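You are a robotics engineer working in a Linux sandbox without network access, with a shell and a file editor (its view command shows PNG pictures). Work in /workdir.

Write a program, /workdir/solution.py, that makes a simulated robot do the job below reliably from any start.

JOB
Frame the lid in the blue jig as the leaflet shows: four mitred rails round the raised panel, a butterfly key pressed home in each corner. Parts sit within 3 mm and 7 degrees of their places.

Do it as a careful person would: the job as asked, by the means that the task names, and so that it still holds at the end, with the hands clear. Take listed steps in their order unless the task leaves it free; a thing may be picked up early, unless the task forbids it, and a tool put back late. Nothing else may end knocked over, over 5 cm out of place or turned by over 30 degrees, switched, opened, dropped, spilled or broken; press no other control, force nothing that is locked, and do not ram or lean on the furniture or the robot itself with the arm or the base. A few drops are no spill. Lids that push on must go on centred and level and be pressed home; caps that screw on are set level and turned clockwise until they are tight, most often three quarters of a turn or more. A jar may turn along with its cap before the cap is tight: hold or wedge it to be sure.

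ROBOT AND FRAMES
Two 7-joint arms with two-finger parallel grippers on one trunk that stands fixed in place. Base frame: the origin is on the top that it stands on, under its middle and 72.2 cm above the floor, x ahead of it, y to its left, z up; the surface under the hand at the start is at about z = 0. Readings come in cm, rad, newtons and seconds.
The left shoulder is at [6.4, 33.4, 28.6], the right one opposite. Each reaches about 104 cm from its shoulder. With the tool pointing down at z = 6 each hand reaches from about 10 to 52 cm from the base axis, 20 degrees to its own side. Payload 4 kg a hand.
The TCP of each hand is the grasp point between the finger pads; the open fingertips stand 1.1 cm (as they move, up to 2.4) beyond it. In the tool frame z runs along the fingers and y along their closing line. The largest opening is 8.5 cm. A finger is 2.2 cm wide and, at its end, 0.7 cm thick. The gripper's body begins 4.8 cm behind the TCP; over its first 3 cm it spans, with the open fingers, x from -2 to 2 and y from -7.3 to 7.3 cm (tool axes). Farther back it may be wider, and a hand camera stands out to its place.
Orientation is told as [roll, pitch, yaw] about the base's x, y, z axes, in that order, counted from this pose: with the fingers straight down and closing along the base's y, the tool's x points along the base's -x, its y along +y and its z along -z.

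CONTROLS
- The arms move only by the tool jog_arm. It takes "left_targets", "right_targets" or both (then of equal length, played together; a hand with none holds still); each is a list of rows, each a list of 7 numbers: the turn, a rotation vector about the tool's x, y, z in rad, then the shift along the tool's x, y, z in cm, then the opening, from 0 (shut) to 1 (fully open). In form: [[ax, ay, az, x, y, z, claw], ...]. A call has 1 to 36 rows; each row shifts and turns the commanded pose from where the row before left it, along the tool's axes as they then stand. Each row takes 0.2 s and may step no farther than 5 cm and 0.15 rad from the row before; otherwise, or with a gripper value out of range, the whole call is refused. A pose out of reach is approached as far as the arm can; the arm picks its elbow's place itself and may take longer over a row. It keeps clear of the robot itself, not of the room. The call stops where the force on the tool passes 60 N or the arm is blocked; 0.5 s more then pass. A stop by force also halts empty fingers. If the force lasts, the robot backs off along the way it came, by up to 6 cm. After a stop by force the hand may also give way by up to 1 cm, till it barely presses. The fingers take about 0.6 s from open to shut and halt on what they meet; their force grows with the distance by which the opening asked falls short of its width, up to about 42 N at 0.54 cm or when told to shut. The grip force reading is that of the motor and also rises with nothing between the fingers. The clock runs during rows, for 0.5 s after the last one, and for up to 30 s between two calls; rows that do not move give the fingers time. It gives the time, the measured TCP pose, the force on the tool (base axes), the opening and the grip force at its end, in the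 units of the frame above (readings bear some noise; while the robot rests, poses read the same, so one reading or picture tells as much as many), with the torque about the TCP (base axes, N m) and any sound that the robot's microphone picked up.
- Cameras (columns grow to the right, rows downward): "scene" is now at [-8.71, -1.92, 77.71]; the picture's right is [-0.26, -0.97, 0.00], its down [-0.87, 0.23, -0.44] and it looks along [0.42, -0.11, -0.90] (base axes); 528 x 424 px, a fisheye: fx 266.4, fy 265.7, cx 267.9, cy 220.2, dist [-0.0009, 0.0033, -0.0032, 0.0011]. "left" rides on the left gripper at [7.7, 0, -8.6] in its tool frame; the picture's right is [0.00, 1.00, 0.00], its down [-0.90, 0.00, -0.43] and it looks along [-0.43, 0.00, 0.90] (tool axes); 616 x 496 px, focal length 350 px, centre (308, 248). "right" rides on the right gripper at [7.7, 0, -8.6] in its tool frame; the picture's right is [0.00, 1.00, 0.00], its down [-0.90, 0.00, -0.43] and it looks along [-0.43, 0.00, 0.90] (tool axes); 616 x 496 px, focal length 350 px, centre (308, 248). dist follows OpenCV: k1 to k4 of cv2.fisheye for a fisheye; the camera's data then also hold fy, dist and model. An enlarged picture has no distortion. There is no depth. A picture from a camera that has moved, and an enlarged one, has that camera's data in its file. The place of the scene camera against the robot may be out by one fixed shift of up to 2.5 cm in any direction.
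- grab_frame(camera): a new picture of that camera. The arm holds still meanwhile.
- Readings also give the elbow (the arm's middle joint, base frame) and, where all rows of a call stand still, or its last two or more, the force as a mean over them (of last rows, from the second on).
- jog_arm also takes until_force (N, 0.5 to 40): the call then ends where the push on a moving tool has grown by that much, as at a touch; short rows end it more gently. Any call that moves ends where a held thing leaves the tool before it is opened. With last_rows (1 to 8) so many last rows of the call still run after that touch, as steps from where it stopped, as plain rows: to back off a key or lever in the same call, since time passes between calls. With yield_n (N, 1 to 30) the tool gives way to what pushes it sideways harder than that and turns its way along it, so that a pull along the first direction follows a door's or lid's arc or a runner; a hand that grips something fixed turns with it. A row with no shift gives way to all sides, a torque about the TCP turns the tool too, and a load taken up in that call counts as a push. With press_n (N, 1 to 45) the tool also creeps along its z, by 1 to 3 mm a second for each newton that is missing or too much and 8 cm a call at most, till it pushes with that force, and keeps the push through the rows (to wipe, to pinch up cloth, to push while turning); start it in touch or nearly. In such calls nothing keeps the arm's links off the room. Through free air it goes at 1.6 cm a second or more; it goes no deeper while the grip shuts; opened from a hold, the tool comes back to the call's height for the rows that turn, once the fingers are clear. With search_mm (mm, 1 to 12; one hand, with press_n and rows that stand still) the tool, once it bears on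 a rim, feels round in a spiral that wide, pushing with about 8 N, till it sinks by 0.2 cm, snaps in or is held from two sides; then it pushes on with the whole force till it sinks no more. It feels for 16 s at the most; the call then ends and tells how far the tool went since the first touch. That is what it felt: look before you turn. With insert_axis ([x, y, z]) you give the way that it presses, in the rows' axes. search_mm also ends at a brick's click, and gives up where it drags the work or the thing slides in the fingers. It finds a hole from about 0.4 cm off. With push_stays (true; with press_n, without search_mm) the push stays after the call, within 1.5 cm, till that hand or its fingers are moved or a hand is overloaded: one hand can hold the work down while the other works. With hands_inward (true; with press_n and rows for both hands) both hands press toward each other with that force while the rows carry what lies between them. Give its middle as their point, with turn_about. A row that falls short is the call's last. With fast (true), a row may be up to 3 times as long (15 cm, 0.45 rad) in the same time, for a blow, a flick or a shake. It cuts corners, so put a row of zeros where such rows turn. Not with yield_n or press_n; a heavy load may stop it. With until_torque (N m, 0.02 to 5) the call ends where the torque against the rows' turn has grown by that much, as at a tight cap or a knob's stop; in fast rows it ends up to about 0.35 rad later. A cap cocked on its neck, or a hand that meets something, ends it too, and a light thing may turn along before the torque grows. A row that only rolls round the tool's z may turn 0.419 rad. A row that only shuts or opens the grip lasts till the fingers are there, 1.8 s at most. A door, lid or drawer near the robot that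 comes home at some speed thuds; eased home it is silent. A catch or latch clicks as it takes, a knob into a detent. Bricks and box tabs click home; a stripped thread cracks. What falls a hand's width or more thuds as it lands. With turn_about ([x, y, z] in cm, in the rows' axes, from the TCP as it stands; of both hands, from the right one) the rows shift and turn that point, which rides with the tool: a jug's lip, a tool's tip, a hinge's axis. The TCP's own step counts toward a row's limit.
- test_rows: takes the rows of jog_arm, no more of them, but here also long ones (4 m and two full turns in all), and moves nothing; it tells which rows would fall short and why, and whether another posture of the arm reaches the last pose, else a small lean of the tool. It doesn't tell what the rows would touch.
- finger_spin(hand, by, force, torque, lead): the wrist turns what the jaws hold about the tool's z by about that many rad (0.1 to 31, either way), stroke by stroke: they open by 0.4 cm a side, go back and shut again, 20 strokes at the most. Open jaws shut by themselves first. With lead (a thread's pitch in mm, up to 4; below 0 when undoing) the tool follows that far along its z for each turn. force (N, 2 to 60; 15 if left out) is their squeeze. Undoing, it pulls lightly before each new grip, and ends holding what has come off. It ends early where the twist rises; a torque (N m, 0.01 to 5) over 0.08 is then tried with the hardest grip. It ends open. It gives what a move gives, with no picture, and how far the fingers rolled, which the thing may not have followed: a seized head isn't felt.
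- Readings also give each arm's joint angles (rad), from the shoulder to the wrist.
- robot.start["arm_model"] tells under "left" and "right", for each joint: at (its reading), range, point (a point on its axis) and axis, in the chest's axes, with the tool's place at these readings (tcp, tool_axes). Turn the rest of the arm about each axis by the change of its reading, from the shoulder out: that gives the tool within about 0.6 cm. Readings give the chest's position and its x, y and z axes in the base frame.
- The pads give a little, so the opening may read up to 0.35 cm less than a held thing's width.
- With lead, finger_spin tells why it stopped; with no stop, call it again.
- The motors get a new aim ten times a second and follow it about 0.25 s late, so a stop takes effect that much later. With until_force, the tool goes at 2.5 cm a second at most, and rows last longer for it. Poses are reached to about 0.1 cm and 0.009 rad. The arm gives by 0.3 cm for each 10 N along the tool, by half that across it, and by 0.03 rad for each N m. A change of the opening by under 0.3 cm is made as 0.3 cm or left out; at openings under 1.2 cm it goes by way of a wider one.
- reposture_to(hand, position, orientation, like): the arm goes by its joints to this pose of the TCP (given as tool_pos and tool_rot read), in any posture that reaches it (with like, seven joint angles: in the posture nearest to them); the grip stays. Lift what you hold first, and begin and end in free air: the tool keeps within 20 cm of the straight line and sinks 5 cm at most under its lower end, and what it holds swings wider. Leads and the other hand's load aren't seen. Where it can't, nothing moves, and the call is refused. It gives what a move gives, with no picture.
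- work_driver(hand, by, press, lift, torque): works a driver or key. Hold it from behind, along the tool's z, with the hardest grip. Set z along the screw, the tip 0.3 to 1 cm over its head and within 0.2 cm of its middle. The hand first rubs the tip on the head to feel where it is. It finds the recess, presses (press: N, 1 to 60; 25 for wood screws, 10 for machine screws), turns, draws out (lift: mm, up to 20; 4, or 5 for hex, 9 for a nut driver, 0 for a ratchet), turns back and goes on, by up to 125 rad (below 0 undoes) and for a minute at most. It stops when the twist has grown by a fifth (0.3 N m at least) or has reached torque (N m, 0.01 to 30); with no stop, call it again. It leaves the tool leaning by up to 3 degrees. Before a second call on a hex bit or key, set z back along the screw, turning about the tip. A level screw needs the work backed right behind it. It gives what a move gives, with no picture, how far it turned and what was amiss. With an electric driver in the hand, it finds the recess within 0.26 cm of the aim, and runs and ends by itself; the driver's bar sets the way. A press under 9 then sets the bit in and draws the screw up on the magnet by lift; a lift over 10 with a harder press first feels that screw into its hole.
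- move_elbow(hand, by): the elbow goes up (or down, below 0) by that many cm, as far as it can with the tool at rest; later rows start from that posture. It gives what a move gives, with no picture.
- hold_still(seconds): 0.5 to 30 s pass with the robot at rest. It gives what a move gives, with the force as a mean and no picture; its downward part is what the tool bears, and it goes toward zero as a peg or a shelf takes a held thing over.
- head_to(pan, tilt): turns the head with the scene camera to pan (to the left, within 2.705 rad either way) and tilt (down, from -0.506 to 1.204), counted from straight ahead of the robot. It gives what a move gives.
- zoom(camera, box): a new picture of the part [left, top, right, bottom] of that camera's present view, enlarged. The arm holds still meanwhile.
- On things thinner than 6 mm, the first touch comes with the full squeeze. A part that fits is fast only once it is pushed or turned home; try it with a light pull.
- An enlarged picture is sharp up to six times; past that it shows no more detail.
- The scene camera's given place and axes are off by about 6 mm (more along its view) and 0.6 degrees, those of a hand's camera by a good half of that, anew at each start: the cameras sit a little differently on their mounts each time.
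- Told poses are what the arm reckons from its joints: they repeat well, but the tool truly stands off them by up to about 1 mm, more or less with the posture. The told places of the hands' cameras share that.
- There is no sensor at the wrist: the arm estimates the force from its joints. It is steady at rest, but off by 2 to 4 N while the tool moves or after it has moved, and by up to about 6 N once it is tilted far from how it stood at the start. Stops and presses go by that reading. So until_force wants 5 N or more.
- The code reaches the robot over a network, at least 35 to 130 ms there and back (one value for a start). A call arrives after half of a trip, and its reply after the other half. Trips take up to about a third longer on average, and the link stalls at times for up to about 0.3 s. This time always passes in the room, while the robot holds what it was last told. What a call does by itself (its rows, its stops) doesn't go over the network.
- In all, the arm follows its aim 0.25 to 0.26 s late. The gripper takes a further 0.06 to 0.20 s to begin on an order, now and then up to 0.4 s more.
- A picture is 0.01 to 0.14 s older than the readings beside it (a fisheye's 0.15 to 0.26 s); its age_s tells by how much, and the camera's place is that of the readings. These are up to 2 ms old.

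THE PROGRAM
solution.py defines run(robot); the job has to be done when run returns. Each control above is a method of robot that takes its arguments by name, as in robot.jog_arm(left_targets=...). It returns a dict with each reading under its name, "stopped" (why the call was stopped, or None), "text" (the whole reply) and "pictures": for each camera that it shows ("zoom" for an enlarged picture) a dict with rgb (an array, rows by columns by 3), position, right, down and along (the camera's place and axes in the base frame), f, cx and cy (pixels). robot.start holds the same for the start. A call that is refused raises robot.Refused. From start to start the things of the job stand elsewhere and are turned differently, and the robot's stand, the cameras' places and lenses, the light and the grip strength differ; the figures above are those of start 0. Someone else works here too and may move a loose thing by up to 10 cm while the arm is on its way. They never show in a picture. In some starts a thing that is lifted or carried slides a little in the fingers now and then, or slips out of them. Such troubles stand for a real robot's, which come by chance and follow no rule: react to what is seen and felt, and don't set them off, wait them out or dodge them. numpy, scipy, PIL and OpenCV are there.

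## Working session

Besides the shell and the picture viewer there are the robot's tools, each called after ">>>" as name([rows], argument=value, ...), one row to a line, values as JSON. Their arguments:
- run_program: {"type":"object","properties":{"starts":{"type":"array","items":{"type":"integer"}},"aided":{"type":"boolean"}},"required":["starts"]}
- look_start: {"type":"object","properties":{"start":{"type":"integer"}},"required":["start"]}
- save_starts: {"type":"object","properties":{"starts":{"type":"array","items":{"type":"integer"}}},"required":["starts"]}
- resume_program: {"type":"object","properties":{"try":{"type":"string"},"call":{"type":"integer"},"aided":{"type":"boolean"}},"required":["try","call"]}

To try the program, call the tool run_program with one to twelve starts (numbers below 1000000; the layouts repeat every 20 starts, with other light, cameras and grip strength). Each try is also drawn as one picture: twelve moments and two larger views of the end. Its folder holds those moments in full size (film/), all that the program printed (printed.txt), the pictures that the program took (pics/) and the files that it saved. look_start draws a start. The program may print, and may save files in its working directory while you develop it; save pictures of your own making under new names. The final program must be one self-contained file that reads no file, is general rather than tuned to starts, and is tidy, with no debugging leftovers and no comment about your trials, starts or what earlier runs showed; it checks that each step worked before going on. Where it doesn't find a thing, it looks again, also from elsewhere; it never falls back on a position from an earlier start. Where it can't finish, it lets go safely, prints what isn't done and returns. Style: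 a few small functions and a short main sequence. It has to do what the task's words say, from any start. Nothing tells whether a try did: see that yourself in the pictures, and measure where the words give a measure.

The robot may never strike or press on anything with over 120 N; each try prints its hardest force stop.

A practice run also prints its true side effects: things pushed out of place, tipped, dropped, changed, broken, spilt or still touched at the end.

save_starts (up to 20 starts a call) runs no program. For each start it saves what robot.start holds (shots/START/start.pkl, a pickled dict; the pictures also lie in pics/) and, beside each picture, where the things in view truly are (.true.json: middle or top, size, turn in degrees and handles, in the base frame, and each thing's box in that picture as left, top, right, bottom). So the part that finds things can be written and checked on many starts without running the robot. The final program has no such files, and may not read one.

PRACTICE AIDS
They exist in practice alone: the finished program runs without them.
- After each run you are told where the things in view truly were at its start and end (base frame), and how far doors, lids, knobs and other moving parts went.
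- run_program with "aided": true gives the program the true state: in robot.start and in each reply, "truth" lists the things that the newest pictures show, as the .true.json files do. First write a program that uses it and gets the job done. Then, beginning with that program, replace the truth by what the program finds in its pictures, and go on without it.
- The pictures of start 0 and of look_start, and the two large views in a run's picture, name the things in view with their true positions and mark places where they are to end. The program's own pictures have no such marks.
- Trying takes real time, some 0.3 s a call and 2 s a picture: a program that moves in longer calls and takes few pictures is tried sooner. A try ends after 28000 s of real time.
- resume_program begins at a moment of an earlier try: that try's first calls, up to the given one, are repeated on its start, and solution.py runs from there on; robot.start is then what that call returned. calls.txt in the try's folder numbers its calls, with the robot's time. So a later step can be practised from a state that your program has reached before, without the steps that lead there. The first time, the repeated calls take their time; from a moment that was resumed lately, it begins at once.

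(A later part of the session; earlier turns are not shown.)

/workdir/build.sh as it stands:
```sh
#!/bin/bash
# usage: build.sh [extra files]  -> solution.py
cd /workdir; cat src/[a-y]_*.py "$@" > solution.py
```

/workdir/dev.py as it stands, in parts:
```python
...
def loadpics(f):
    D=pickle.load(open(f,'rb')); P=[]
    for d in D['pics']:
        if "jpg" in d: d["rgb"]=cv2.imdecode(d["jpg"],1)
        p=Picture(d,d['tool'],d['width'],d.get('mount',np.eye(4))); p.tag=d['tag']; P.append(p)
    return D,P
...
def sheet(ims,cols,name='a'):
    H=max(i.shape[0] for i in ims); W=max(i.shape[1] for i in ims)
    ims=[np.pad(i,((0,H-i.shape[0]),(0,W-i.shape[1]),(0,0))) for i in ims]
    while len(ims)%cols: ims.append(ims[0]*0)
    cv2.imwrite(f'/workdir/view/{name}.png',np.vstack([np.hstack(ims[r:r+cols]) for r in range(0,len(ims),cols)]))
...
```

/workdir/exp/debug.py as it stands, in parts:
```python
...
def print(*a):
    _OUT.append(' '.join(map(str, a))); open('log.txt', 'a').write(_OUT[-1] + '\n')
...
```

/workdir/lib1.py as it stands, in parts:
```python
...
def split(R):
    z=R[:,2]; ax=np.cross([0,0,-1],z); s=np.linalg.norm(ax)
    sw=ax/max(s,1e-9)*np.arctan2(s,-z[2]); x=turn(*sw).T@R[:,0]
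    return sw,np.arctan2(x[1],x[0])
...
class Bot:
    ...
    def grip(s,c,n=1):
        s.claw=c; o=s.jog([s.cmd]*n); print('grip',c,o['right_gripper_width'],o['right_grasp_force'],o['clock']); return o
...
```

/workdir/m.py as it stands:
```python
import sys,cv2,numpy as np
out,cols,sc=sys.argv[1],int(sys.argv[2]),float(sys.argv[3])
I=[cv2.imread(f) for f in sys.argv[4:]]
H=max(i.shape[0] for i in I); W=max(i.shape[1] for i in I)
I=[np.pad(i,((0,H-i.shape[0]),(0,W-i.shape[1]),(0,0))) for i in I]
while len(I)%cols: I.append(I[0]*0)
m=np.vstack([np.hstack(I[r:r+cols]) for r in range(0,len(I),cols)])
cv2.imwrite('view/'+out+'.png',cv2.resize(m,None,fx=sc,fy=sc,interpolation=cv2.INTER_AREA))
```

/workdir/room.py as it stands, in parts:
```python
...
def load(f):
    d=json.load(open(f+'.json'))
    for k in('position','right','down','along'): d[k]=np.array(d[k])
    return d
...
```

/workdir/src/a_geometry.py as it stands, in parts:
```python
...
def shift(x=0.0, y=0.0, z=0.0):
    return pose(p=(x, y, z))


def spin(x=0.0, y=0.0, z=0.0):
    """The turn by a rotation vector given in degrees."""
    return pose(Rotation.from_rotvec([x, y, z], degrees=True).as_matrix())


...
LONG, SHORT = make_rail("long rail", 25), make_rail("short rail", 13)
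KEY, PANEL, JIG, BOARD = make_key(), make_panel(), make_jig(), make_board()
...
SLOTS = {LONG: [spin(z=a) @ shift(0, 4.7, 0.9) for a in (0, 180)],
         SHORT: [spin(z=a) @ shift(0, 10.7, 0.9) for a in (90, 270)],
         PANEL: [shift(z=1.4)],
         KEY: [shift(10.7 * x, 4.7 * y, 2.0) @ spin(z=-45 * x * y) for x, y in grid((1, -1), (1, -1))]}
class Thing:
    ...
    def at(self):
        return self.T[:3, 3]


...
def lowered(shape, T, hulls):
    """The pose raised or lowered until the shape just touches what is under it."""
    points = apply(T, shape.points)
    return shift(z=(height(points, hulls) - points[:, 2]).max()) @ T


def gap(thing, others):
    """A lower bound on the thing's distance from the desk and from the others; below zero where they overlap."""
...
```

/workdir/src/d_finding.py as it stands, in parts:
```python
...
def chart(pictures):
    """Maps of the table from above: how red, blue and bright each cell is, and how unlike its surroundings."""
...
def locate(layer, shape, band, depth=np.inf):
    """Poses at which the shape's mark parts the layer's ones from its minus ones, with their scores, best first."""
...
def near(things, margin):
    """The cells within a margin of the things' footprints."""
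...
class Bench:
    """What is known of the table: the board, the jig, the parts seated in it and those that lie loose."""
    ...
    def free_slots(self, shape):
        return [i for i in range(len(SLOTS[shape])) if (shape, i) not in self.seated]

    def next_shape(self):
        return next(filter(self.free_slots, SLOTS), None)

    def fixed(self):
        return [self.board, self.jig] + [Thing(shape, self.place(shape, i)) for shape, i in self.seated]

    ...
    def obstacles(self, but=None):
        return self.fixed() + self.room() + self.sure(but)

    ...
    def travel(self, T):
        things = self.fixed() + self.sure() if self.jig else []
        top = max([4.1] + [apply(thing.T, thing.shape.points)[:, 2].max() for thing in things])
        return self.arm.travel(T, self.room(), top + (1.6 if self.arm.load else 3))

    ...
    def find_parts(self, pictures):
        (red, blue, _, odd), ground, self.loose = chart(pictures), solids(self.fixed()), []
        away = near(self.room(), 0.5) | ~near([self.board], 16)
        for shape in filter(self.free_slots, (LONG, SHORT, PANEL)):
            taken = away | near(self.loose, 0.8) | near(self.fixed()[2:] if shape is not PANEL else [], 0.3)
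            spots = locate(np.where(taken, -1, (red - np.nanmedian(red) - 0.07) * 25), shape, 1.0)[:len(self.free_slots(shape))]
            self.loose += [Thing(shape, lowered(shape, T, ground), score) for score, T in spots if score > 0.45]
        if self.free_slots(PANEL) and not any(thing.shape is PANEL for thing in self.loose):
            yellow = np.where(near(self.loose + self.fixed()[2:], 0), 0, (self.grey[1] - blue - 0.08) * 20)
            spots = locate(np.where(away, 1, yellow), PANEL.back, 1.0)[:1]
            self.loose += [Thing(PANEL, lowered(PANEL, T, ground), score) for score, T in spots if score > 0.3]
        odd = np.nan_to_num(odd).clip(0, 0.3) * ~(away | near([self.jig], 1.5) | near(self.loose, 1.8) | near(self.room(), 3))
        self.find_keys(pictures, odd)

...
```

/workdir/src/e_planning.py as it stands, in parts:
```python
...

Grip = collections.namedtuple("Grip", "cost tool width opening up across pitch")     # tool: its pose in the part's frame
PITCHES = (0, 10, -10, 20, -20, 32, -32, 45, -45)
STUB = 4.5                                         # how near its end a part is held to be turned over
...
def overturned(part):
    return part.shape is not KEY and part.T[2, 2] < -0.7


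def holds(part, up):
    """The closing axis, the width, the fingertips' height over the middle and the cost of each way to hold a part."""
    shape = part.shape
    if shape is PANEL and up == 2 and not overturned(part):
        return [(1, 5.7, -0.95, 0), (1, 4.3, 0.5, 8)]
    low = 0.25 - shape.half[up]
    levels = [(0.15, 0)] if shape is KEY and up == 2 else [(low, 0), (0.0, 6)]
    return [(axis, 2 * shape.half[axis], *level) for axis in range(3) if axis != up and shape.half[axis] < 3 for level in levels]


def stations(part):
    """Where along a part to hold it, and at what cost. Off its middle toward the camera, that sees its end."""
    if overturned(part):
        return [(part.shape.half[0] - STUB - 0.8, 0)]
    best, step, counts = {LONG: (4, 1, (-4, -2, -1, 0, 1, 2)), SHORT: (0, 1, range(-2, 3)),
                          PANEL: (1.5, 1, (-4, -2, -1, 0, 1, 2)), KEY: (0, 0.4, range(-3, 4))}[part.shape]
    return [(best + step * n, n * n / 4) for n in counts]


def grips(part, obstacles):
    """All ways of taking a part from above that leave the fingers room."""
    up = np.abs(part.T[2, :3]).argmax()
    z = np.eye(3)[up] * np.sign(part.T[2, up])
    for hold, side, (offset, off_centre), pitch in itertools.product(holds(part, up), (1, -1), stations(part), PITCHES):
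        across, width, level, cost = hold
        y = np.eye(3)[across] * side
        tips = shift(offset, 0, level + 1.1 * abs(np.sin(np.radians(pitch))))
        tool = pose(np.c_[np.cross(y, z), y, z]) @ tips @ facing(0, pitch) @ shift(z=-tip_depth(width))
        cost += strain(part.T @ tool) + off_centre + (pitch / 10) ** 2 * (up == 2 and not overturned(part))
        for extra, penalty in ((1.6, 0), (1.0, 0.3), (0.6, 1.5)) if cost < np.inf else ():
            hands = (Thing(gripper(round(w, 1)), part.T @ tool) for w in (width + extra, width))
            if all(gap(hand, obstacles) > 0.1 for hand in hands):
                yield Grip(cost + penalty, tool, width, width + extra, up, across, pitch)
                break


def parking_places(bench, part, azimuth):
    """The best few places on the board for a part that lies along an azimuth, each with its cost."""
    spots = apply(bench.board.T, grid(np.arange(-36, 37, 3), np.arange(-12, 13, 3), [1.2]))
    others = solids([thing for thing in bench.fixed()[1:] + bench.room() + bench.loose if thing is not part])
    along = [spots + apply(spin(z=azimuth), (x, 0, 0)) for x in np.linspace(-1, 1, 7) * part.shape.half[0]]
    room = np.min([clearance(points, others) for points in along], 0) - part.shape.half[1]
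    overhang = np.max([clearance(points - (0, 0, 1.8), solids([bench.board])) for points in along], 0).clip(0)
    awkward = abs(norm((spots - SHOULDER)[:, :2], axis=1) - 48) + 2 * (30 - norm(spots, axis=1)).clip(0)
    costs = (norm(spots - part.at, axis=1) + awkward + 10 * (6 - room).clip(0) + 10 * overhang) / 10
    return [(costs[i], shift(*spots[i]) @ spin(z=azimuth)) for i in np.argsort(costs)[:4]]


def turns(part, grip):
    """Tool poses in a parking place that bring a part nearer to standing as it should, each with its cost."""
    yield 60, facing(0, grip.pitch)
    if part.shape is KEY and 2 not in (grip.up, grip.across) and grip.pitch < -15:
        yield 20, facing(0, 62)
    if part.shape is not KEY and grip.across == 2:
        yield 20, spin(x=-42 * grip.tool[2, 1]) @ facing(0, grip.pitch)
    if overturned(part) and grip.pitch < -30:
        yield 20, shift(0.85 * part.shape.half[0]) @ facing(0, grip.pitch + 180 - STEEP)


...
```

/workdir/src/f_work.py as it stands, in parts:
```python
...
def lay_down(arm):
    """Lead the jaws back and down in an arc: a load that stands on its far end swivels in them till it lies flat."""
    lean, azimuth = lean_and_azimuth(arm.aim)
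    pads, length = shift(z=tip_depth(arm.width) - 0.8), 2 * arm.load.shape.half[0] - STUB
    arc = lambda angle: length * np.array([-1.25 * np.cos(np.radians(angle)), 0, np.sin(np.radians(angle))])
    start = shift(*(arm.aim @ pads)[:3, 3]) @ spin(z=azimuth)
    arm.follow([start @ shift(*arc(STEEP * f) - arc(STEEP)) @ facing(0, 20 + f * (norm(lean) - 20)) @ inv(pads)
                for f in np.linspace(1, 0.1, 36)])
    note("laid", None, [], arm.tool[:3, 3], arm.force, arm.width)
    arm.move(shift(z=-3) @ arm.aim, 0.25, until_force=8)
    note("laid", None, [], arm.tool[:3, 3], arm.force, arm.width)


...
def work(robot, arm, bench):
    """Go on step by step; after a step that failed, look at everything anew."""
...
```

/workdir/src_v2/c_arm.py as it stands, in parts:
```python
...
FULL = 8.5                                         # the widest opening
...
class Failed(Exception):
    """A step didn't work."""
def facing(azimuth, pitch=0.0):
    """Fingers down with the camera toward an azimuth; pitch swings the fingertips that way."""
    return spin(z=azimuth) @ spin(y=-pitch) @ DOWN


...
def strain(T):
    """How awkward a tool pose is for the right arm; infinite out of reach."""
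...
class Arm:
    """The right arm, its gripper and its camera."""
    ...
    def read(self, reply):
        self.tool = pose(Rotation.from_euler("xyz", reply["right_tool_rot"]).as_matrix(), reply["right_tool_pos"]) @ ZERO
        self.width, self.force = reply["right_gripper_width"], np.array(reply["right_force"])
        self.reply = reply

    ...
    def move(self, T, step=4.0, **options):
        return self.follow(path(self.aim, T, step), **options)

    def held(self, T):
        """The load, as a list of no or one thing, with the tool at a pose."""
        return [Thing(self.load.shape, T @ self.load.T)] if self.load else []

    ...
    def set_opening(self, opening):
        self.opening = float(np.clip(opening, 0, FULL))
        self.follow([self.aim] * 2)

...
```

```bash
cd /workdir && python - <<'E'
def sub(f,a,b):
    s=open(f).read(); assert s.count(a)==1,(f,a,s.count(a)); open(f,'w').write(s.replace(a,b))
P='src/e_planning.py'
sub(P,'"cost tool width opening up across pitch")','"cost tool width opening up across offset pitch")')
sub(P,'''    if shape is PANEL and up == 2 and not overturned(part):
        return [(1, 5.7, -0.95, 0), (1, 4.3, 0.5, 8)]
''','''    if shape is not KEY and up == 1:
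        return [(2, 2 * shape.half[2], 0.2, 0)]
    if shape is PANEL and up == 2 and not overturned(part):
        return [(1, 5.7, -0.95, 0), (1, 4.3, 0.5, 8)]
''')
sub(P,'''    if overturned(part):
        return [(part.shape.half[0] - STUB - 0.8, 0)]
''','')
sub(P,'''    return [(best + step * n, n * n / 4) for n in counts]
''','''    return [(best + step * n, n * n / 4) for n in counts] + [(near_end(part), -10)] * overturned(part)
''')
sub(P,'''def holds(part, up):''','''def near_end(part):
    return part.shape.half[0] - STUB - 0.8


def holds(part, up):''')
sub(P,'''    return part.shape is not KEY and part.T[2, 2] < -0.7
''','''    return part.shape is not KEY and bool(part.T[2, 2] < -0.7)
''')
sub(P,'up, across, pitch)\n','up, across, offset, pitch)\n')
sub(P,'if overturned(part) and grip.pitch < -30:','if overturned(part) and grip.offset == near_end(part) and grip.pitch < -30:')
sub(P,'10 * (6 - room).clip(0) + 10 * overhang) / 10','10 * overhang) / 10 + (6 - room).clip(0) + 10 * (1 - room).clip(0)')
sub(P,"(pitch / 10) ** 2 * (up == 2 and not overturned(part))","(pitch / 10) ** 2 * (up == 2 and offset != near_end(part))")
E
timeout 500 python t15.py 0 1 5 9 | sed 's/zrow//g; s/strain/s/g; s/  */ /g'| cut -c1-230; timeout 300 python t10.py 0 3 8 12
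```

```text
0 long rail 180: p-10 at [ 24. -15. 2.] [-0. -0. -1.] s 0.0 gap 2.7 | 90: p-10 at [ 29. -15. 3.] [0. 0.74 0.67] s 0.5 gap 2.6 | -90: p-10 at [ 24. -15. 3.] [ 0. -0.74 0.67] s 0.0 gap 2.7
0 long rail 180: p-45 at [21. 9. 13.] [ 0.94 -0. 0.34] s 0.6 gap 2.3 | 90: p-20 at [24. -2. 3.] [-0. 0.74 0.67] s 0.0 gap 2.7 | -90: p0 at [24. -2. 3.] [ 0. -0.74 0.67] s 0.0 gap 2.7
0 short rail 180: p-45 at [26. -0. 2.] [-0. -0. -1.] s 0.0 gap 2.7 | FAIL | FAIL
0 panel 180: p-45 at [ 54. -34. 10.] [ 0.94 -0. 0.34] s 0.1 gap 1.4 | 90: p-10 at [ 52. -39. 4.] [-0. 0.74 0.67] s 0.0 gap 2.7 | -90: p0 at [ 52. -39. 4.] [ 0. -0.74 0.67] s 0.0 gap 2.7
6
1 long rail 180: p-32 at [ 45. -18. 13.] [ 0.94 -0. 0.34] s 0.2 gap 2.7 | 90: p-20 at [ 34. -10. 3.] [-0. 0.74 0.67] s 0.0 gap 1.7 | -90: p-20 at [ 36. -12. 3.] [-0. -0.74 0.67] s 0.0 gap 2.6
1 long rail 180: p-45 at [ 43. -16. 13.] [ 0.94 -0. 0.34] s 0.0 gap 2.7 | 90: p-20 at [ 19. -12. 3.] [-0. 0.74 0.67] s 0.0 gap 2.7 | -90: p-10 at [ 19. -12. 3.] [-0. -0.74 0.67] s 0.0 gap 1.7
1 short rail 180: p-10 at [ 19. -12. 2.] [ 0. 0. -1.] s 0.0 gap 2.7 | 90: p-20 at [ 19. -12. 3.] [-0. 0.74 0.67] s 0.0 gap 2.7 | -90: p-20 at [ 19. -12. 3.] [-0. -0.74 0.67] s 0.0 gap 2.7
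1 short rail 180: p-45 at [16. 1. 8.] [-0.94 0. 0.34] s 0.3 gap 2.7 | 90: p0 at [21. 2. 3.] [0. 0.74 0.67] s 0.0 gap 2.7 | -90: p-20 at [21. 2. 3.] [ 0. -0.74 0.67] s 0.0 gap 2.7
1 panel 180: p-45 at [ 53. -58. 10.] [ 0.94 -0. 0.34] s 0.2 gap 2.7 | 90: p-20 at [ 53. -55. 4.] [0. 0.74 0.67] s 0.0 gap 2.7 | -90: p-10 at [ 53. -55. 4.] [-0. -0.74 0.67] s 0.0 gap 2.7
8
5 long rail 180: p-32 at [31. 10. 12.] [ 0.94 -0. 0.34] s 0.2 gap 1.5 | 90: p0 at [ 30. -14. 3.] [0. 0.74 0.67] s 0.0 gap 2.7 | -90: p0 at [ 30. -14. 3.] [ 0. -0.74 0.67] s 0.0 gap 2.7
5 long rail 180: p-45 at [31. 10. 12.] [ 0.94 -0. 0.34] s 0.0 gap 1.5 | 90: p0 at [ 28. -12. 3.] [0. 0.74 0.67] s 0.0 gap 2.7 | -90: p0 at [ 28. -12. 3.] [ 0. -0.74 0.67] s 0.0 gap 2.7
5 short rail 180: p-32 at [23. -5. 8.] [ 0.94 -0. 0.34] s 0.3 gap 2.7 | 90: p-20 at [30. -5. 3.] [-0. 0.74 0.67] s 0.0 gap 2.7 | -90: p-20 at [30. -5. 3.] [-0. -0.74 0.67] s 0.0 gap 2.7
5 short rail 180: p-32 at [35. -4. 8.] [ 0.94 -0. 0.34] s 0.2 gap 2.7 | 90: p0 at [26. 7. 3.] [0. 0.74 0.67] s 0.0 gap 2.7 | -90: p0 at [26. 7. 3.] [ 0. -0.74 0.67] s 0.0 gap 2.7
5 panel 180: p-45 at [ 57. -35. 10.] [-0.94 0. 0.34] s 0.1 gap 1.8 | 90: p20 at [ 53. -41. 4.] [-0. 0.74 0.67] s 0.3 gap 2.4 | -90: p-32 at [ 53. -41. 4.] [ 0. -0.74 0.67] s 0.0 gap 2.4
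9
9 long rail 180: p-32 at [ 52. -11. 13.] [ 0.94 -0. 0.34] s 1.0 gap 2.7 | 90: p-32 at [36. 1. 3.] [-0. 0.74 0.67] s 0.0 gap 1.6 | -90: p-32 at [43. -5. 3.] [-0. -0.74 0.67] s 0.0 gap 2.6
9 long rail 180: p-45 at [15. -1. 13.] [ 0.94 -0. 0.34] s 1.4 gap 2.7 | 90: p0 at [26. -5. 3.] [0. 0.74 0.67] s 0.0 gap 2.7 | -90: p0 at [26. -5. 3.] [ 0. -0.74 0.67] s 0.0 gap 2.7
9 short rail 180: p-45 at [31. 12. 6.] [-0.94 0. 0.34] s 0.7 gap 1.5 | 90: p0 at [24. 10. 3.] [0. 0.74 0.67] s 0.0 gap 2.7 | -90: p0 at [24. 10. 3.] [ 0. -0.74 0.67] s 0.0 gap 2.7
9 panel 180: p-45 at [ 59. -37. 10.] [ 0.94 -0. 0.34] s 0.0 gap 2.7 | 90: p45 at [ 56. -44. 4.] [0. 0.74 0.67] s 0.0 gap 2.7 | -90: p-45 at [ 56. -44. 4.] [-0. -0.74 0.67] s 0.1 gap 2.7
8
0 l(0,4,0) l(0,4,1) s(-45,2,None) p(0,2,0) k(0,0,2) k(0,0,3) k(0,0,0) 4
3 l(0,4,0) l(0,4,1) s(0,1,1) p(0,2,0) k(0,0,0) k(0,0,1) k(0,0,3) k(-10,0,2) 5
8 l(0,4,1) l(0,4,0) s(-45,2,None) p(0,2,0) k(0,0,0) k(0,0,1) k(0,0,2) k(-10,0,3) 5
12 l(0,4,0) l(0,4,1) s(-45,2,None) s(0,0,1) p(0,2,0) k(0,0,0) k(0,0,1) k(0,0,2) k(0,0,3) 5
```

```bash
cd /workdir && cat > exp/e4.py <<'E'


_plan, _goals, _overturned, _flipped = plan, goals, overturned, set()
def plan(bench, part):
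    global goals, overturned
    if part.shape in _flipped or part.T[2, 2] < 0.99:
        return _plan(bench, part)
    overturned = lambda part: True
    goals = lambda *a: (g for g in _goals(*a) if g[2] is None and abs(g[1][2, 0]) > 0.8)
    try:
        out = _plan(bench, part)
        _flipped.add(part.shape); print("TROUBLE ---- flipping", part.shape.name)
        return out
    except Failed:
        pass
    finally:
        goals, overturned = _goals, _overturned
    return _plan(bench, part)
_advance = advance
def advance(arm, bench):
    return bench.next_shape() is KEY or _advance(arm, bench)
E
./build.sh exp/e4.py exp/debug.py && python -c "import solution"
```

```text
(no output)
```

>>> run_program(starts=[5,9], aided=true)

```text
start 5: the program ran to its end; ended at 1568 s after 638 calls; force stops 0; side effects: none; picture: runs/027_start5/film.png
truly, at the start (base frame, cm): blue framing jig middle [43.8, -27.8, 2.7], turned 48.0 degrees; long mitred rail middle [26.3, -9.8, 2.1], turned 45.0 degrees; short mitred rail middle [11.9, -3.8, 2.1], turned 45.0 degrees; long mitred rail middle [21.2, -4.7, 2.1], turned 45.0 degrees; short mitred rail middle [23.2, 7.5, 2.1], turned 45.0 degrees; raised pine panel middle [49.0, -46.0, 2.6], turned -144.0 degrees; maple butterfly key middle [54.6, -55.4, 2.4], turned -43.0 degrees; maple butterfly key middle [56.3, -51.9, 2.4], turned -63.0 degrees; maple butterfly key middle [67.4, -38.6, 2.4], turned 157.0 degrees; maple butterfly key middle [62.8, -42.6, 2.4], turned 86.0 degrees; framed lid leaflet middle [61.3, -2.4, 13.3], turned -45.0 degrees; lid parts board middle [42.8, -22.3, 0.6], turned -45.0 degrees
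truly, at the end (base frame, cm): blue framing jig middle [43.8, -27.8, 2.7], turned 48.0 degrees; long mitred rail middle [40.2, -24.7, 4.1], turned -132.0 degrees; short mitred rail middle [36.6, -35.8, 4.1], turned -42.0 degrees; long mitred rail middle [47.3, -31.0, 4.1], turned 48.0 degrees; short mitred rail middle [50.9, -19.8, 4.1], turned 138.0 degrees; raised pine panel middle [53.9, -39.8, 2.6], turned 57.0 degrees; maple butterfly key middle [54.7, -55.4, 2.4], turned -43.0 degrees; maple butterfly key middle [56.3, -51.9, 2.4], turned -63.0 degrees; maple butterfly key middle [67.5, -38.6, 2.4], turned 157.0 degrees; maple butterfly key middle [62.8, -42.6, 2.4], turned 86.0 degrees; framed lid leaflet middle [61.3, -2.4, 13.3], turned -45.0 degrees; lid parts board middle [42.8, -22.3, 0.6], turned -45.0 degrees
481 TROUBLE absent panel
495 TROUBLE absent panel
509 TROUBLE absent panel
523 TROUBLE absent panel
537 TROUBLE absent panel
551 TROUBLE absent panel
565 TROUBLE absent panel
579 TROUBLE absent panel
593 TROUBLE absent panel
607 TROUBLE absent panel
621 TROUBLE absent panel
635 TROUBLE absent panel
Not done: panel, key, key, key, key
calls 638 pics 232 real s 2354 cpu 296 {'reposture_to': 776, 'jog_arm': 979, 'grab_frame': 303, 'move_elbow':  reach: 0 surveys: 33

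start 9: the program ran to its end; ended at 1654 s after 663 calls; force stops 0; side effects: none; picture: runs/027_start9/film.png
truly, at the start (base frame, cm): blue framing jig middle [40.7, -24.4, 2.7], turned -45.0 degrees; long mitred rail middle [26.3, -9.8, 2.1], turned 45.0 degrees; short mitred rail middle [24.7, -29.9, 1.5], turned 145.0 degrees; long mitred rail middle [21.2, -4.7, 2.1], turned 45.0 degrees; short mitred rail middle [17.3, 8.7, 2.1], turned -21.0 degrees; raised pine panel middle [50.5, -44.3, 2.6], turned -128.0 degrees; maple butterfly key middle [63.4, -63.0, 0.7], turned -125.0 degrees; maple butterfly key middle [57.0, -57.1, 2.4], turned 24.0 degrees; maple butterfly key middle [71.5, -42.4, 2.4], turned -131.0 degrees; maple butterfly key middle [68.3, -49.5, 2.4], turned -44.0 degrees; framed lid leaflet middle [62.2, -2.9, 13.3], turned -45.0 degrees; lid parts board middle [42.8, -22.3, 0.6], turned -45.0 degrees
truly, at the end (base frame, cm): blue framing jig middle [40.6, -24.4, 2.7], turned -45.0 degrees; long mitred rail middle [37.3, -27.8, 4.1], turned -45.0 degrees; short mitred rail middle [33.1, -16.8, 4.1], turned -135.0 degrees; long mitred rail middle [43.9, -21.0, 4.1], turned 135.0 degrees; short mitred rail middle [48.3, -32.0, 4.1], turned 45.0 degrees; raised pine panel middle [57.5, -42.1, 2.6], turned -112.0 degrees; maple butterfly key middle [57.0, -57.1, 2.4], turned 24.0 degrees; maple butterfly key middle [71.5, -42.4, 2.4], turned -131.0 degrees; maple butterfly key middle [68.3, -49.5, 2.4], turned -44.0 degrees; lid parts board middle [42.8, -22.3, 0.6], turned -45.0 degrees; framed lid leaflet middle [62.2, -2.9, 13.3], turned -45.0 degrees
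506 TROUBLE absent panel
520 TROUBLE absent panel
534 TROUBLE absent panel
548 TROUBLE absent panel
562 TROUBLE absent panel
576 TROUBLE absent panel
590 TROUBLE absent panel
604 TROUBLE absent panel
618 TROUBLE absent panel
632 TROUBLE absent panel
646 TROUBLE absent panel
660 TROUBLE absent panel
Not done: panel, key, key, key, key
calls 663 pics 236 real s 2461 cpu 284 {'reposture_to': 771, 'jog_arm': 1103, 'grab_frame': 308} reach: 0 surveys: 33
```

```bash
cd /workdir && for s in 5 9; do grep -v "step\|place\|grip \| jig \|floor" runs/027_start$s/log.txt | cut -c1-150 | head -75 | grep -v "load\|pick"; echo; done; ls runs/027_start5 | grep exam | tail -25 | head -3; ls runs/027_start9 | grep exam | tail -22 | head -3
```

```text
 21 loose  (l [21. -4.  2.] 0.89) (l [ 26. -10.   2.] 0.84) (s [23.  8.  2.] 0.89) (s [12. -4.  2.] 0.88) (p [ 49. -46.   3.] 0.64) (k [ 55. -55.   2.
 26 exam   long rail [21.12 -4.63  2.1 ] [0. 0. 1.] 0.73 TRUE d=[-0.08  0.07 -0.  ] tilt 0
TROUBLE ---- flipping long rail
 26 plan   (3.60 5.20 2 1 7.20 -45) None
 36 park   r[-0.11  0.33  0.09] t[0.138 0.008 0.006] [ 1.8  1.3 -1.1]
 37 laid   [37.19 -7.28  3.72] [-0.6 -0.2  7.7] 3.60
 38 laid   [37.19 -7.28  3.73] [ 1.6  2.  -0.4] 3.60
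 50 loose  (l [ 33. -15.   2.] 0.90) (l [ 26. -10.   2.] 0.87) (s [23.  8.  2.] 0.89) (s [12. -4.  2.] 0.89) (p [ 49. -46.   3.] 0.77) (k [ 55. -55.  
 55 exam   long rail [ 32.8  -14.94   2.1 ] [ 0.  0. -1.] 0.72 TRUE d=[-0.    0.06  0.  ] tilt 180
 55 plan   (3.60 5.20 2 1 7.20 -32) None
 65 park   r[ 0.22 -0.3   0.23] t[ 0.162 -0.043  0.02 ] [ 2.5  2.5 -1.4]
 66 laid   [35.51 -8.7   3.7 ] [1.5 0.4 4.4] 3.60
 67 laid   [35.5  -8.69  3.7 ] [ 2.   0.7 -0.5] 3.60
 79 loose  (l [ 30. -17.   2.] 0.91) (l [ 26. -10.   2.] 0.88) (s [23.  8.  2.] 0.88) (s [12. -4.  2.] 0.87) (p [ 49. -46.   3.] 0.68) (k [ 55. -55.  
 84 exam   long rail [ 30.42 -17.4    2.25] [-0. -0.  1.] 0.79 TRUE d=[-0.08 -0.    0.15] tilt 0
 84 plan   (3.60 5.20 2 1 4 0) 1
104 sits   long rail 1 0.90 0.05 0.02
109 exam   long rail [26.21 -9.7   2.1 ] [0. 0. 1.] 0.74 TRUE d=[-0.09  0.1   0.  ] tilt 0
109 plan   (3.60 5.20 2 1 4 0) 0
130 sits   long rail 0 0.86 0.11 0.29
135 exam   short rail [23.07  7.53  2.1 ] [0. 0. 1.] 0.78 TRUE d=[-0.13  0.03  0.  ] tilt 0
TROUBLE ---- flipping short rail
135 plan   (3.60 5.20 2 1 1.20 -32) None
142 stopped: stopped in row 9 (right hand): the held thing left the tool; the commanded pose is now the measured one
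Trying again: the short rail slipped out
154 loose  (s [12. -4.  2.] 0.88) (s [25.  8.  2.] 0.86) (p [ 49. -46.   3.] 0.71) (k [ 55. -55.   2.] 0.72) (k [ 56. -52.   2.] 0.72) (k [ 63. -43.  
160 exam   short rail [11.79 -3.84  2.1 ] [ 0. -0.  1.] 0.83 TRUE d=[-0.11 -0.04  0.  ] tilt 0
160 plan   (3.60 5.20 2 1 1 -10) 0
182 sits   short rail 0 0.87 0.08 0.08
187 exam   short rail [25.    8.43  2.1 ] [0. 0. 1.] 0.73 TRUE d=[-0.1   0.03  0.  ] tilt 0
187 plan   (3.60 5.20 2 1 1 0) 1
208 sits   short rail 1 0.90 0.07 0.10
214 exam   panel [ 48.98 -46.05   2.6 ] [ 0. -0.  1.] 0.69 TRUE d=[-0.02 -0.05  0.  ] tilt 0
TROUBLE ---- flipping panel
214 plan   (5.70 7.30 2 1 3.55 -45) None
224 park   r[-0.11 -0.43  0.1 ] t[ 0.062  0.036 -0.091] [-0.5 -0.1 -2.2]
225 stopped: stopped in row 20 (right hand): the held thing left the tool; the commanded pose is now the measured one
225 laid   [ 52.33 -43.21   9.85] [ 0.6  0.4 -0.5] 4.32
226 laid   [ 52.39 -43.22   9.72] [-0.3  0.7 -0.5] 4.32
238 loose  (p [ 56. -22.   6.] 0.51) (k [ 49. -46.   2.] 0.36) (k [ 55. -55.   2.] 0.74) (k [ 56. -52.   2.] 0.76) (k [ 63. -43.   2.] 0.72) (k [ 67. 
243 exam   panel [ 54.39 -22.14   7.85] [-0.  1. -0.] 0.20 TRUE d=[ 0.49 17.66  5.25] tilt 180
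243 TROUBLE absent panel
252 loose  (p [ 56. -22.   6.] 0.50) (k [ 55. -55.   2.] 0.77) (k [ 49. -46.   2.] 0.34) (k [ 56. -52.   2.] 0.76) (k [ 63. -43.   2.] 0.78) (k [ 68. 
257 exam   panel [ 54.07 -22.21   7.85] [-0.  1. -0.] 0.19 TRUE d=[ 0.17 17.59  5.25] tilt 180
257 TROUBLE absent panel
266 loose  (p [ 49. -16.   6.] 0.50) (k [ 58. -33.   2.] 0.34) (k [ 55. -55.   2.] 0.74) (k [ 56. -52.   2.] 0.61) (k [ 63. -43.   2.] 0.76) (k [ 51. 
271 exam   panel [ 50.16 -15.46   8.74] [0.19 0.98 0.02] 0.20 TRUE d=[-3.74 24.34  6.14] tilt 180
271 TROUBLE absent panel
280 loose  (p [ 56. -22.   6.] 0.51) (k [ 55. -55.   2.] 0.71) (k [ 68. -39.   2.] 0.60) (k [ 56. -52.   2.] 0.71) (k [ 63. -43.   2.] 0.67)
285 exam   panel [ 54.08 -22.2    7.85] [-0.  1.  0.] 0.20 TRUE d=[ 0.18 17.6   5.25] tilt 180
285 TROUBLE absent panel
294 loose  (p [ 49. -16.   6.] 0.51) (k [ 55. -55.   2.] 0.85) (k [ 56. -52.   2.] 0.73) (k [ 63. -43.   2.] 0.76)
299 exam   panel [ 51.23 -16.36   7.27] [0.2  0.98 0.03] 0.21 TRUE d=[-2.67 23.44  4.67] tilt 180
299 TROUBLE absent panel
308 loose  (p [ 56. -22.   6.] 0.51) (k [ 55. -55.   2.] 0.72) (k [ 56. -52.   2.] 0.76) (k [ 63. -43.   2.] 0.74) (k [ 68. -39.   2.] 0.61)
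313 exam   panel [ 54.42 -22.15   7.85] [-0.  1. -0.] 0.19 TRUE d=[ 0.52 17.65  5.25] tilt 180

 21 loose  (l [22. -4.  2.] 0.88) (l [ 26. -10.   2.] 0.85) (s [17.  9.  2.] 0.86) (s [ 25. -30.   2.] 0.85) (p [ 50. -44.   3.] 0.68) (k [ 64. -63.  
 26 exam   long rail [21.21 -4.74  2.1 ] [0. 0. 1.] 0.78 TRUE d=[ 0.01 -0.04  0.  ] tilt 0
TROUBLE ---- flipping long rail
 26 plan   (3.60 5.20 2 1 7.20 -45) None
 36 park   r[0.22 0.24 0.24] t[0.208 0.016 0.154] [-6.2  0.2 -1. ]
 37 laid   [ 45.66 -12.06   3.68] [-3.2  0.8  1.5] 3.60
 38 laid   [ 45.66 -12.09   3.68] [-3.2 -0.1  0.9] 3.60
 50 loose  (l [41. -4.  2.] 0.88) (l [ 26. -10.   2.] 0.86) (s [17.  9.  2.] 0.86) (s [ 25. -30.   2.] 0.86) (p [ 50. -44.   3.] 0.71) (k [ 64. -63.  
 55 exam   long rail [41.16 -4.25  2.1 ] [ 0.  0. -1.] 0.62 TRUE d=[ 0.06 -0.05  0.  ] tilt 180
 55 plan   (3.60 5.20 2 1 7.20 -45) None
 65 park   r[ 0.02  0.49 -0.28] t[-0.028 -0.003 -0.03 ] [ 2.8  1.8 -0.7]
 66 laid   [41.99 -0.68  4.68] [1.5 1.  0.5] 3.60
 67 laid   [41.99 -0.67  3.69] [1.4 1.2 1.4] 3.60
 79 loose  (l [ 26. -10.   2.] 0.88) (l [46. -8.  2.] 0.86) (s [17.  9.  2.] 0.87) (s [ 25. -30.   2.] 0.85) (p [ 50. -44.   3.] 0.70) (k [ 57. -57.  
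 84 exam   long rail [26.33 -9.83  2.1 ] [ 0. -0.  1.] 0.82 TRUE d=[ 0.03 -0.03  0.  ] tilt 0
 84 plan   (3.60 5.20 2 1 4 0) 1
Trying again: the long rail has moved
 99 loose  (l [28. -2.  2.] 0.86) (l [46. -8.  2.] 0.84) (s [ 25. -30.   2.] 0.86) (s [17.  9.  2.] 0.86) (p [ 50. -44.   3.] 0.72) (k [ 64. -63.   1.
104 exam   long rail [27.64 -2.09  2.1 ] [ 0. -0.  1.] 0.77 TRUE d=[ 0.04 -0.09  0.  ] tilt 0
104 plan   (3.60 5.20 2 1 4 0) 1
124 sits   long rail 1 0.84 0.05 0.12
129 exam   long rail [46.48 -8.29  2.1 ] [ 0. -0.  1.] 0.76 TRUE d=[0.08 0.01 0.  ] tilt 0
129 plan   (3.60 5.20 2 1 4 0) 0
150 sits   long rail 0 0.89 0.02 0.10
155 exam   short rail [ 24.71 -29.94   1.53] [0.05 0.28 0.96] 0.76 TRUE d=[ 0.01 -0.04  0.03] tilt 17
155 plan   (3.60 5.20 2 1 0 -32) 0
177 sits   short rail 0 0.82 0.10 0.29
182 exam   short rail [17.38  8.61  2.1 ] [-0. -0.  1.] 0.76 TRUE d=[ 0.08 -0.09  0.  ] tilt 0
TROUBLE ---- flipping short rail
182 plan   (3.60 5.20 2 1 1.20 -45) None
192 park   r[ 0.08 -0.24 -0.5 ] t[-0.217  0.224 -0.017] [-0.2  2.5  3.1]
193 laid   [23.1  11.99  3.64] [ 4.7 -6.1 37. ] 3.60
194 laid   [23.05 11.99  3.67] [-1.2  0.7  1.7] 3.60
206 loose  (s [26. 12.  2.] 0.85) (p [ 50. -44.   3.] 0.72) (k [ 64. -63.   1.] 0.66) (k [ 57. -57.   2.] 0.77) (k [ 72. -42.   2.] 0.58) (k [ 68. -49
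211 exam   short rail [26.36 12.02  2.1 ] [ 0. -0. -1.] 0.61 TRUE d=[ 0.06 -0.08  0.  ] tilt 180
211 plan   (3.60 5.20 2 1 1.20 -45) None
221 park   r[ 0.1   0.37 -0.19] t[-0.143  0.084  0.042] [-1.   3.6  2. ]
222 laid   [22.72 11.61  3.67] [ 1.5 -0.3 12.7] 3.60
223 laid   [22.57 11.58  3.67] [0.5 1.6 1.2] 3.60
235 loose  (s [26. 12.  2.] 0.80) (p [ 50. -44.   3.] 0.73) (k [ 64. -63.   1.] 0.68) (k [ 57. -57.   2.] 0.68) (k [ 72. -42.   2.] 0.59) (k [ 68. -49
240 exam   short rail [25.58 11.56  2.1 ] [0. 0. 1.] 0.77 TRUE d=[ 0.08 -0.14  0.  ] tilt 0
240 plan   (3.60 5.20 2 1 1 0) 1
262 sits   short rail 1 0.86 0.09 0.22
267 exam   panel [ 50.57 -44.28   2.6 ] [0. 0. 1.] 0.71 TRUE d=[0.07 0.02 0.  ] tilt 0
TROUBLE ---- flipping panel
267 plan   (5.70 7.30 2 1 3.55 -45) None
277 park   r[-0.24  0.61 -0.39] t[ 0.071  0.087 -0.11 ] [-5.3  3.5  0. ]
278 stopped: stopped in row 19 (right hand): the held thing left the tool; the commanded pose is now the measured one
278 laid   [ 54.5  -45.5    9.92] [-3.8  2.3  0.3] 4.31
279 laid   [ 54.5  -45.59   9.75] [-4.   1.9 -1.4] 4.31
291 loose  (p [ 38. -13.   6.] 0.50) (k [ 59. -34.   2.] 0.41) (k [ 64. -63.   1.] 0.67) (k [ 57. -57.   2.] 0.60) (k [ 72. -42.   2.] 0.55) (k [ 68. 
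296 exam   panel [ 39.85 -14.39   8.56] [ 0.24 -0.93 -0.27] 0.32 TRUE d=[-17.65  27.71   5.96] tilt 180

n299_035exam.jpg
n313_036exam.jpg
n327_037exam.jpg
n366_042exam.jpg
n380_043exam.jpg
n394_044exam.jpg
```

```bash
cd /workdir && cat > t16.py <<'E'
from dev import *
ims=[]
for run,tag in (('027_start5',238),('027_start9',291)):
    D,P=loadpics(f'runs/{run}/data.pkl')
    i=max(k for k,p in enumerate(P) if int(p.tag)<=tag); pics=P[i-3:i+1]
    truth=[t for d in D['pics'][i-3:i+1] for t in d['truth']]
    pickle.dump((D['pics'][i-3:i+1],truth),open(f'data/flip_{run}.pkl','wb'))
    r,b,br,odd=chart(pics)
    for layer,k in ((b,500),(br,150),(odd,800)):
        ims.append(cv2.cvtColor(np.clip(128*(layer is not odd)+(np.nan_to_num(layer-np.nanmedian(layer)))*k,0,255).astype(np.uint8)[60:400,40:440],cv2.COLOR_GRAY2BGR))
sheet(ims,3)
E
python t16.py; python m.py b 2 0.6 runs/027_start5/n2[0-2]*load.jpg runs/027_start9/n27*load.jpg
```

```text
(no output)
```

View /workdir/view/a.png

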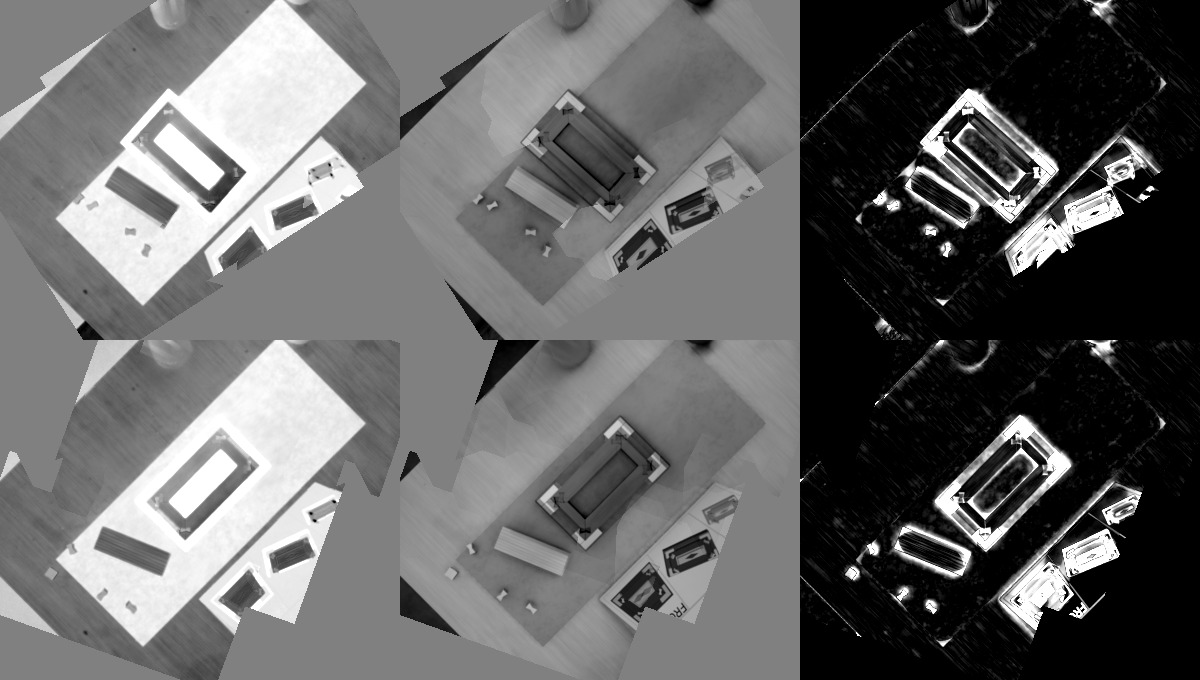

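```bash
cd /workdir && python - <<'E'
def sub(f,a,b):
    s=open(f).read(); assert s.count(a)==1,(f,a,s.count(a)); open(f,'w').write(s.replace(a,b))
D,W='src/d_finding.py','src/f_work.py'
sub(D,'''        if self.free_slots(PANEL) and not any(thing.shape is PANEL for thing in self.loose):
            yellow = np.where(near(self.loose + self.fixed()[2:], 0), 0, (self.grey[1] - blue - 0.08) * 20)
            spots = locate(np.where(away, 1, yellow), PANEL.back, 1.0)[:1]
            self.loose += [Thing(PANEL, lowered(PANEL, T, ground), score) for score, T in spots if score > 0.3]
''','''        if self.next_shape() is PANEL:             # overturned, it shows no diamond
            taken = ~near([self.board], 0) | near(self.loose, 1)
            pine = np.minimum(self.grey[1] - blue - 0.08, bright - self.grey[2])
            score, T = locate(np.where(taken, -1, pine * 20), PANEL.back, 1.0)[0]
            self.loose += [Thing(PANEL, lowered(PANEL, T, ground), score)] if score > 0.4 else []
''')
sub(D,"(red, blue, _, odd), ground","(red, blue, bright, odd), ground")
sub(W,"np.linspace(1, 0.1, 36)","np.linspace(1, 0.2, 36)")
sub(W,"arm.move(shift(z=-3) @ arm.aim, 0.25, until_force=8)","arm.move(shift(z=-6) @ arm.aim, 0.25, until_force=10)")
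E
cat > t17.py <<'E'
from dev import *
class FakeArm: mount=np.eye(4); load=None
for f in sorted(glob.glob('runs/02[1-7]*/data.pkl')):
    D,P=loadpics(f); L=open(f.replace('data.pkl','log.txt')).read().split('\n')
    calls=[int(l.split()[0]) for l in L if ' loose ' in l][1:6]
    for tag in calls:
        i=max(k for k,p in enumerate(P) if int(p.tag)<=tag); pics=P[i-3:i+1]
        truth=[t for d in D['pics'][i-3:i+1] for t in d['truth']]
        pt=[t for t in truth if 'panel' in t['name']]
        if not pt: continue
        b=Bench(FakeArm())
        for u in truth:
            if 'jig' in u['name']: b.jig=Thing(JIG,shift(*u['centre'][:2],3.2)@spin(z=u['yaw']))
            if 'board' in u['name']: b.board=Thing(BOARD,shift(*u['centre'][:2],1.2)@spin(z=u['yaw']))
        if len({tuple(t['centre']) for t in truth if 'rail' in t['name'] and abs(t['centre'][2]-4.1)<.2})<4 or abs(pt[0]['centre'][2]-4.6)<.2: continue
        b.seated=[(s,i) for s in (LONG,SHORT) for i in (0,1)]
        r,bl,br,_=chart(pics); b.grey=np.nanmedian(np.array([r,bl,br])[:,near([b.board],0)],axis=1)
        b.find_keys=lambda *a:None
        b.find_parts(pics)
        print(f[5:16],tag,pt[0]['centre'],pt[0]['tilt'],[(t.at.round(0),round(float(t.quality),2)) for t in b.loose],flush=True)
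E
timeout 570 python t17.py
```

```text
021_start1/ 165 [51.6, -43.3, 2.6] 0 [(array([ 52., -43.,   3.]), 0.7)]
022_start13 163 [55.2, -39.7, 2.6] 0 [(array([ 55., -40.,   3.]), 0.68)]
022_start3/ 148 [62.1, -39.3, 2.6] 0 [(array([ 62., -39.,   3.]), 0.8)]
027_start5/ 238 [53.9, -39.8, 2.6] 180 [(array([ 56., -22.,   6.]), 0.51), (array([ 54., -40.,   3.]), 0.8)]
027_start5/ 252 [53.9, -39.8, 2.6] 180 [(array([ 56., -22.,   6.]), 0.5), (array([ 54., -40.,   3.]), 0.81)]
```

```bash
cd /workdir && cat exp/e2.py; sed -n 226,232p runs/027_start5/calls.txt | cut -c1-120
```

```text
def run(robot):
    import time
    rng = np.random.default_rng(int(time.time()))
    robot.start["pictures"] = robot.grab_frame(camera="right")["pictures"]
    arm = Arm(robot); bench = Bench(arm)
    arm.set_opening(FULL)
    bench.seated = [(s, i) for s in (LONG, SHORT, PANEL) for i in range(len(SLOTS[s]))]
    bench.survey()
    for n, key in enumerate(sorted(bench.loose, key=lambda k: -k.quality)[:4]):
        try:
            arm.set_opening(FULL)
            part, _ = bench.examine(key)
            grip, goal, slot = plan(bench, part)
            pick(arm, bench, part, grip)
            spot = bench.place(KEY, n) @ shift(*rng.normal(0, [0.5, 0.5, 0]) * DROP[n]) @ shift(z=rng.uniform(2.6, 4.2)) @ spin(z=rng.uniform(-30, 30))
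            T = min((spot @ spin(z=a) @ inv(arm.load.T) for a in (0, 180)), key=strain)
            if grip.up != 2: T = shift(*spot[:3, 3] - arm.aim[:3, 3] + (0, 0, 1)) @ arm.aim
            bench.travel(T)
            arm.set_opening(FULL); arm.load = None
        except Failed as e:
            print("setup:", e); let_go(arm)
    bench.loose.clear()
    print("TROUBLE ---- dropped")
    print("framed", work(robot, arm, bench))
DROP = [1.2, 1.5, 3, 6]
226 471.5 s jog_arm
227 472.7 s jog_arm
228 473.9 s jog_arm
229 475.2 s jog_arm
230 476.4 s jog_arm
231 487.0 s reposture_to
232 487.1 s grab_frame
```

```bash
cd /workdir && cat > exp/e6.py <<'E'


import time
_rng = np.random.default_rng(int(time.time() * 1000) % 100000)
_seat, _dropped = seat, collections.Counter()
def seat(arm, bench, goal, slot):
    shape = arm.load.shape
    if shape is not KEY and _dropped[shape] < 1:
        _dropped[shape] += 1
        part, lean = arm.held(arm.tool)[0], _rng.uniform(66, 80)
        cands = [(c, P @ spin(x=s * lean) @ facing(0)) for a in range(0, 360, 30) for c, P in parking_places(bench, part, a) for s in (1, -1)]
        cands = [(c, shift(z=0.3 + 1.2 - arm.gap(shift(z=20) @ T, []) + 20) @ T) for c, T in cands]
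        T = next(T for c, T in sorted(cands, key=lambda e: e[0] + strain(e[1])) if arm.gap(T, bench.obstacles()) > 0.1)
        bench.travel(T); arm.set_opening(arm.width + 0.5); arm.load = None; arm.move(arm.aim @ shift(z=-5), 2); arm.move(shift(z=5) @ arm.aim)
        print("TROUBLE ---- tumbled", shape.name, lean)
        raise Failed("tumbled")
    return _seat(arm, bench, goal, slot)
_advance = advance
def advance(arm, bench):
    return bench.next_shape() is KEY or _advance(arm, bench)
ROUNDS = 30
E
cat > exp/e5.py <<'E'
ROUNDS = 14
def run(robot):
    robot.start["pictures"] = robot.grab_frame(camera="right")["pictures"]
    arm = Arm(robot); bench = Bench(arm)
    arm.set_opening(FULL)
    bench.seated = [(s, i) for s in (LONG, SHORT) for i in range(len(SLOTS[s]))]
    print("framed", work(robot, arm, bench))
E
./build.sh exp/e6.py exp/e5.py exp/debug.py && python -c "import solution"
```

```text
(no output)
```

>>> resume_program(try="027_start5", call=230, aided=true)

```text
start 5: the program ran to its end; ended at 785 s after 132 calls; force stops 0; side effects: none; picture: runs/028_start5/film.png
truly, at the start (base frame, cm): blue framing jig middle [43.8, -27.8, 2.7], turned 48.0 degrees; long mitred rail middle [26.3, -9.8, 2.1], turned 45.0 degrees; short mitred rail middle [11.9, -3.8, 2.1], turned 45.0 degrees; long mitred rail middle [21.2, -4.7, 2.1], turned 45.0 degrees; short mitred rail middle [23.2, 7.5, 2.1], turned 45.0 degrees; raised pine panel middle [49.0, -46.0, 2.6], turned -144.0 degrees; maple butterfly key middle [54.6, -55.4, 2.4], turned -43.0 degrees; maple butterfly key middle [56.3, -51.9, 2.4], turned -63.0 degrees; maple butterfly key middle [67.4, -38.6, 2.4], turned 157.0 degrees; maple butterfly key middle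 [62.8, -42.6, 2.4], turned 86.0 degrees; framed lid leaflet middle [61.3, -2.4, 13.3], turned -45.0 degrees; lid parts board middle [42.8, -22.3, 0.6], turned -45.0 degrees
truly, at the end (base frame, cm): blue framing jig middle [44.7, -28.5, 2.7], turned 45.0 degrees; long mitred rail middle [41.3, -25.2, 4.1], turned -135.0 degrees; short mitred rail middle [37.1, -36.1, 4.1], turned -45.0 degrees; long mitred rail middle [48.0, -31.9, 4.1], turned 45.0 degrees; short mitred rail middle [52.3, -21.0, 4.1], turned 135.0 degrees; raised pine panel middle [44.7, -28.5, 4.6], turned 45.0 degrees; maple butterfly key middle [67.5, -38.6, 2.4], turned 157.0 degrees; lid parts board middle [42.8, -22.3, 0.6], turned -45.0 degrees; framed lid leaflet middle [61.3, -2.4, 13.3], turned -45.0 degrees
 23 TROUBLE absent panel
Trying again: the panel has moved
 48 TROUBLE absent panel
TROUBLE ---- tumbled panel 70.41274461332486
Trying again: tumbled
framed True
calls 132 pics 38 real s 1181 cpu 51 {'grab_frame': 53, 'jog_arm': 341, 'reposture_to': 120} reach: 0 surveys: 4
```

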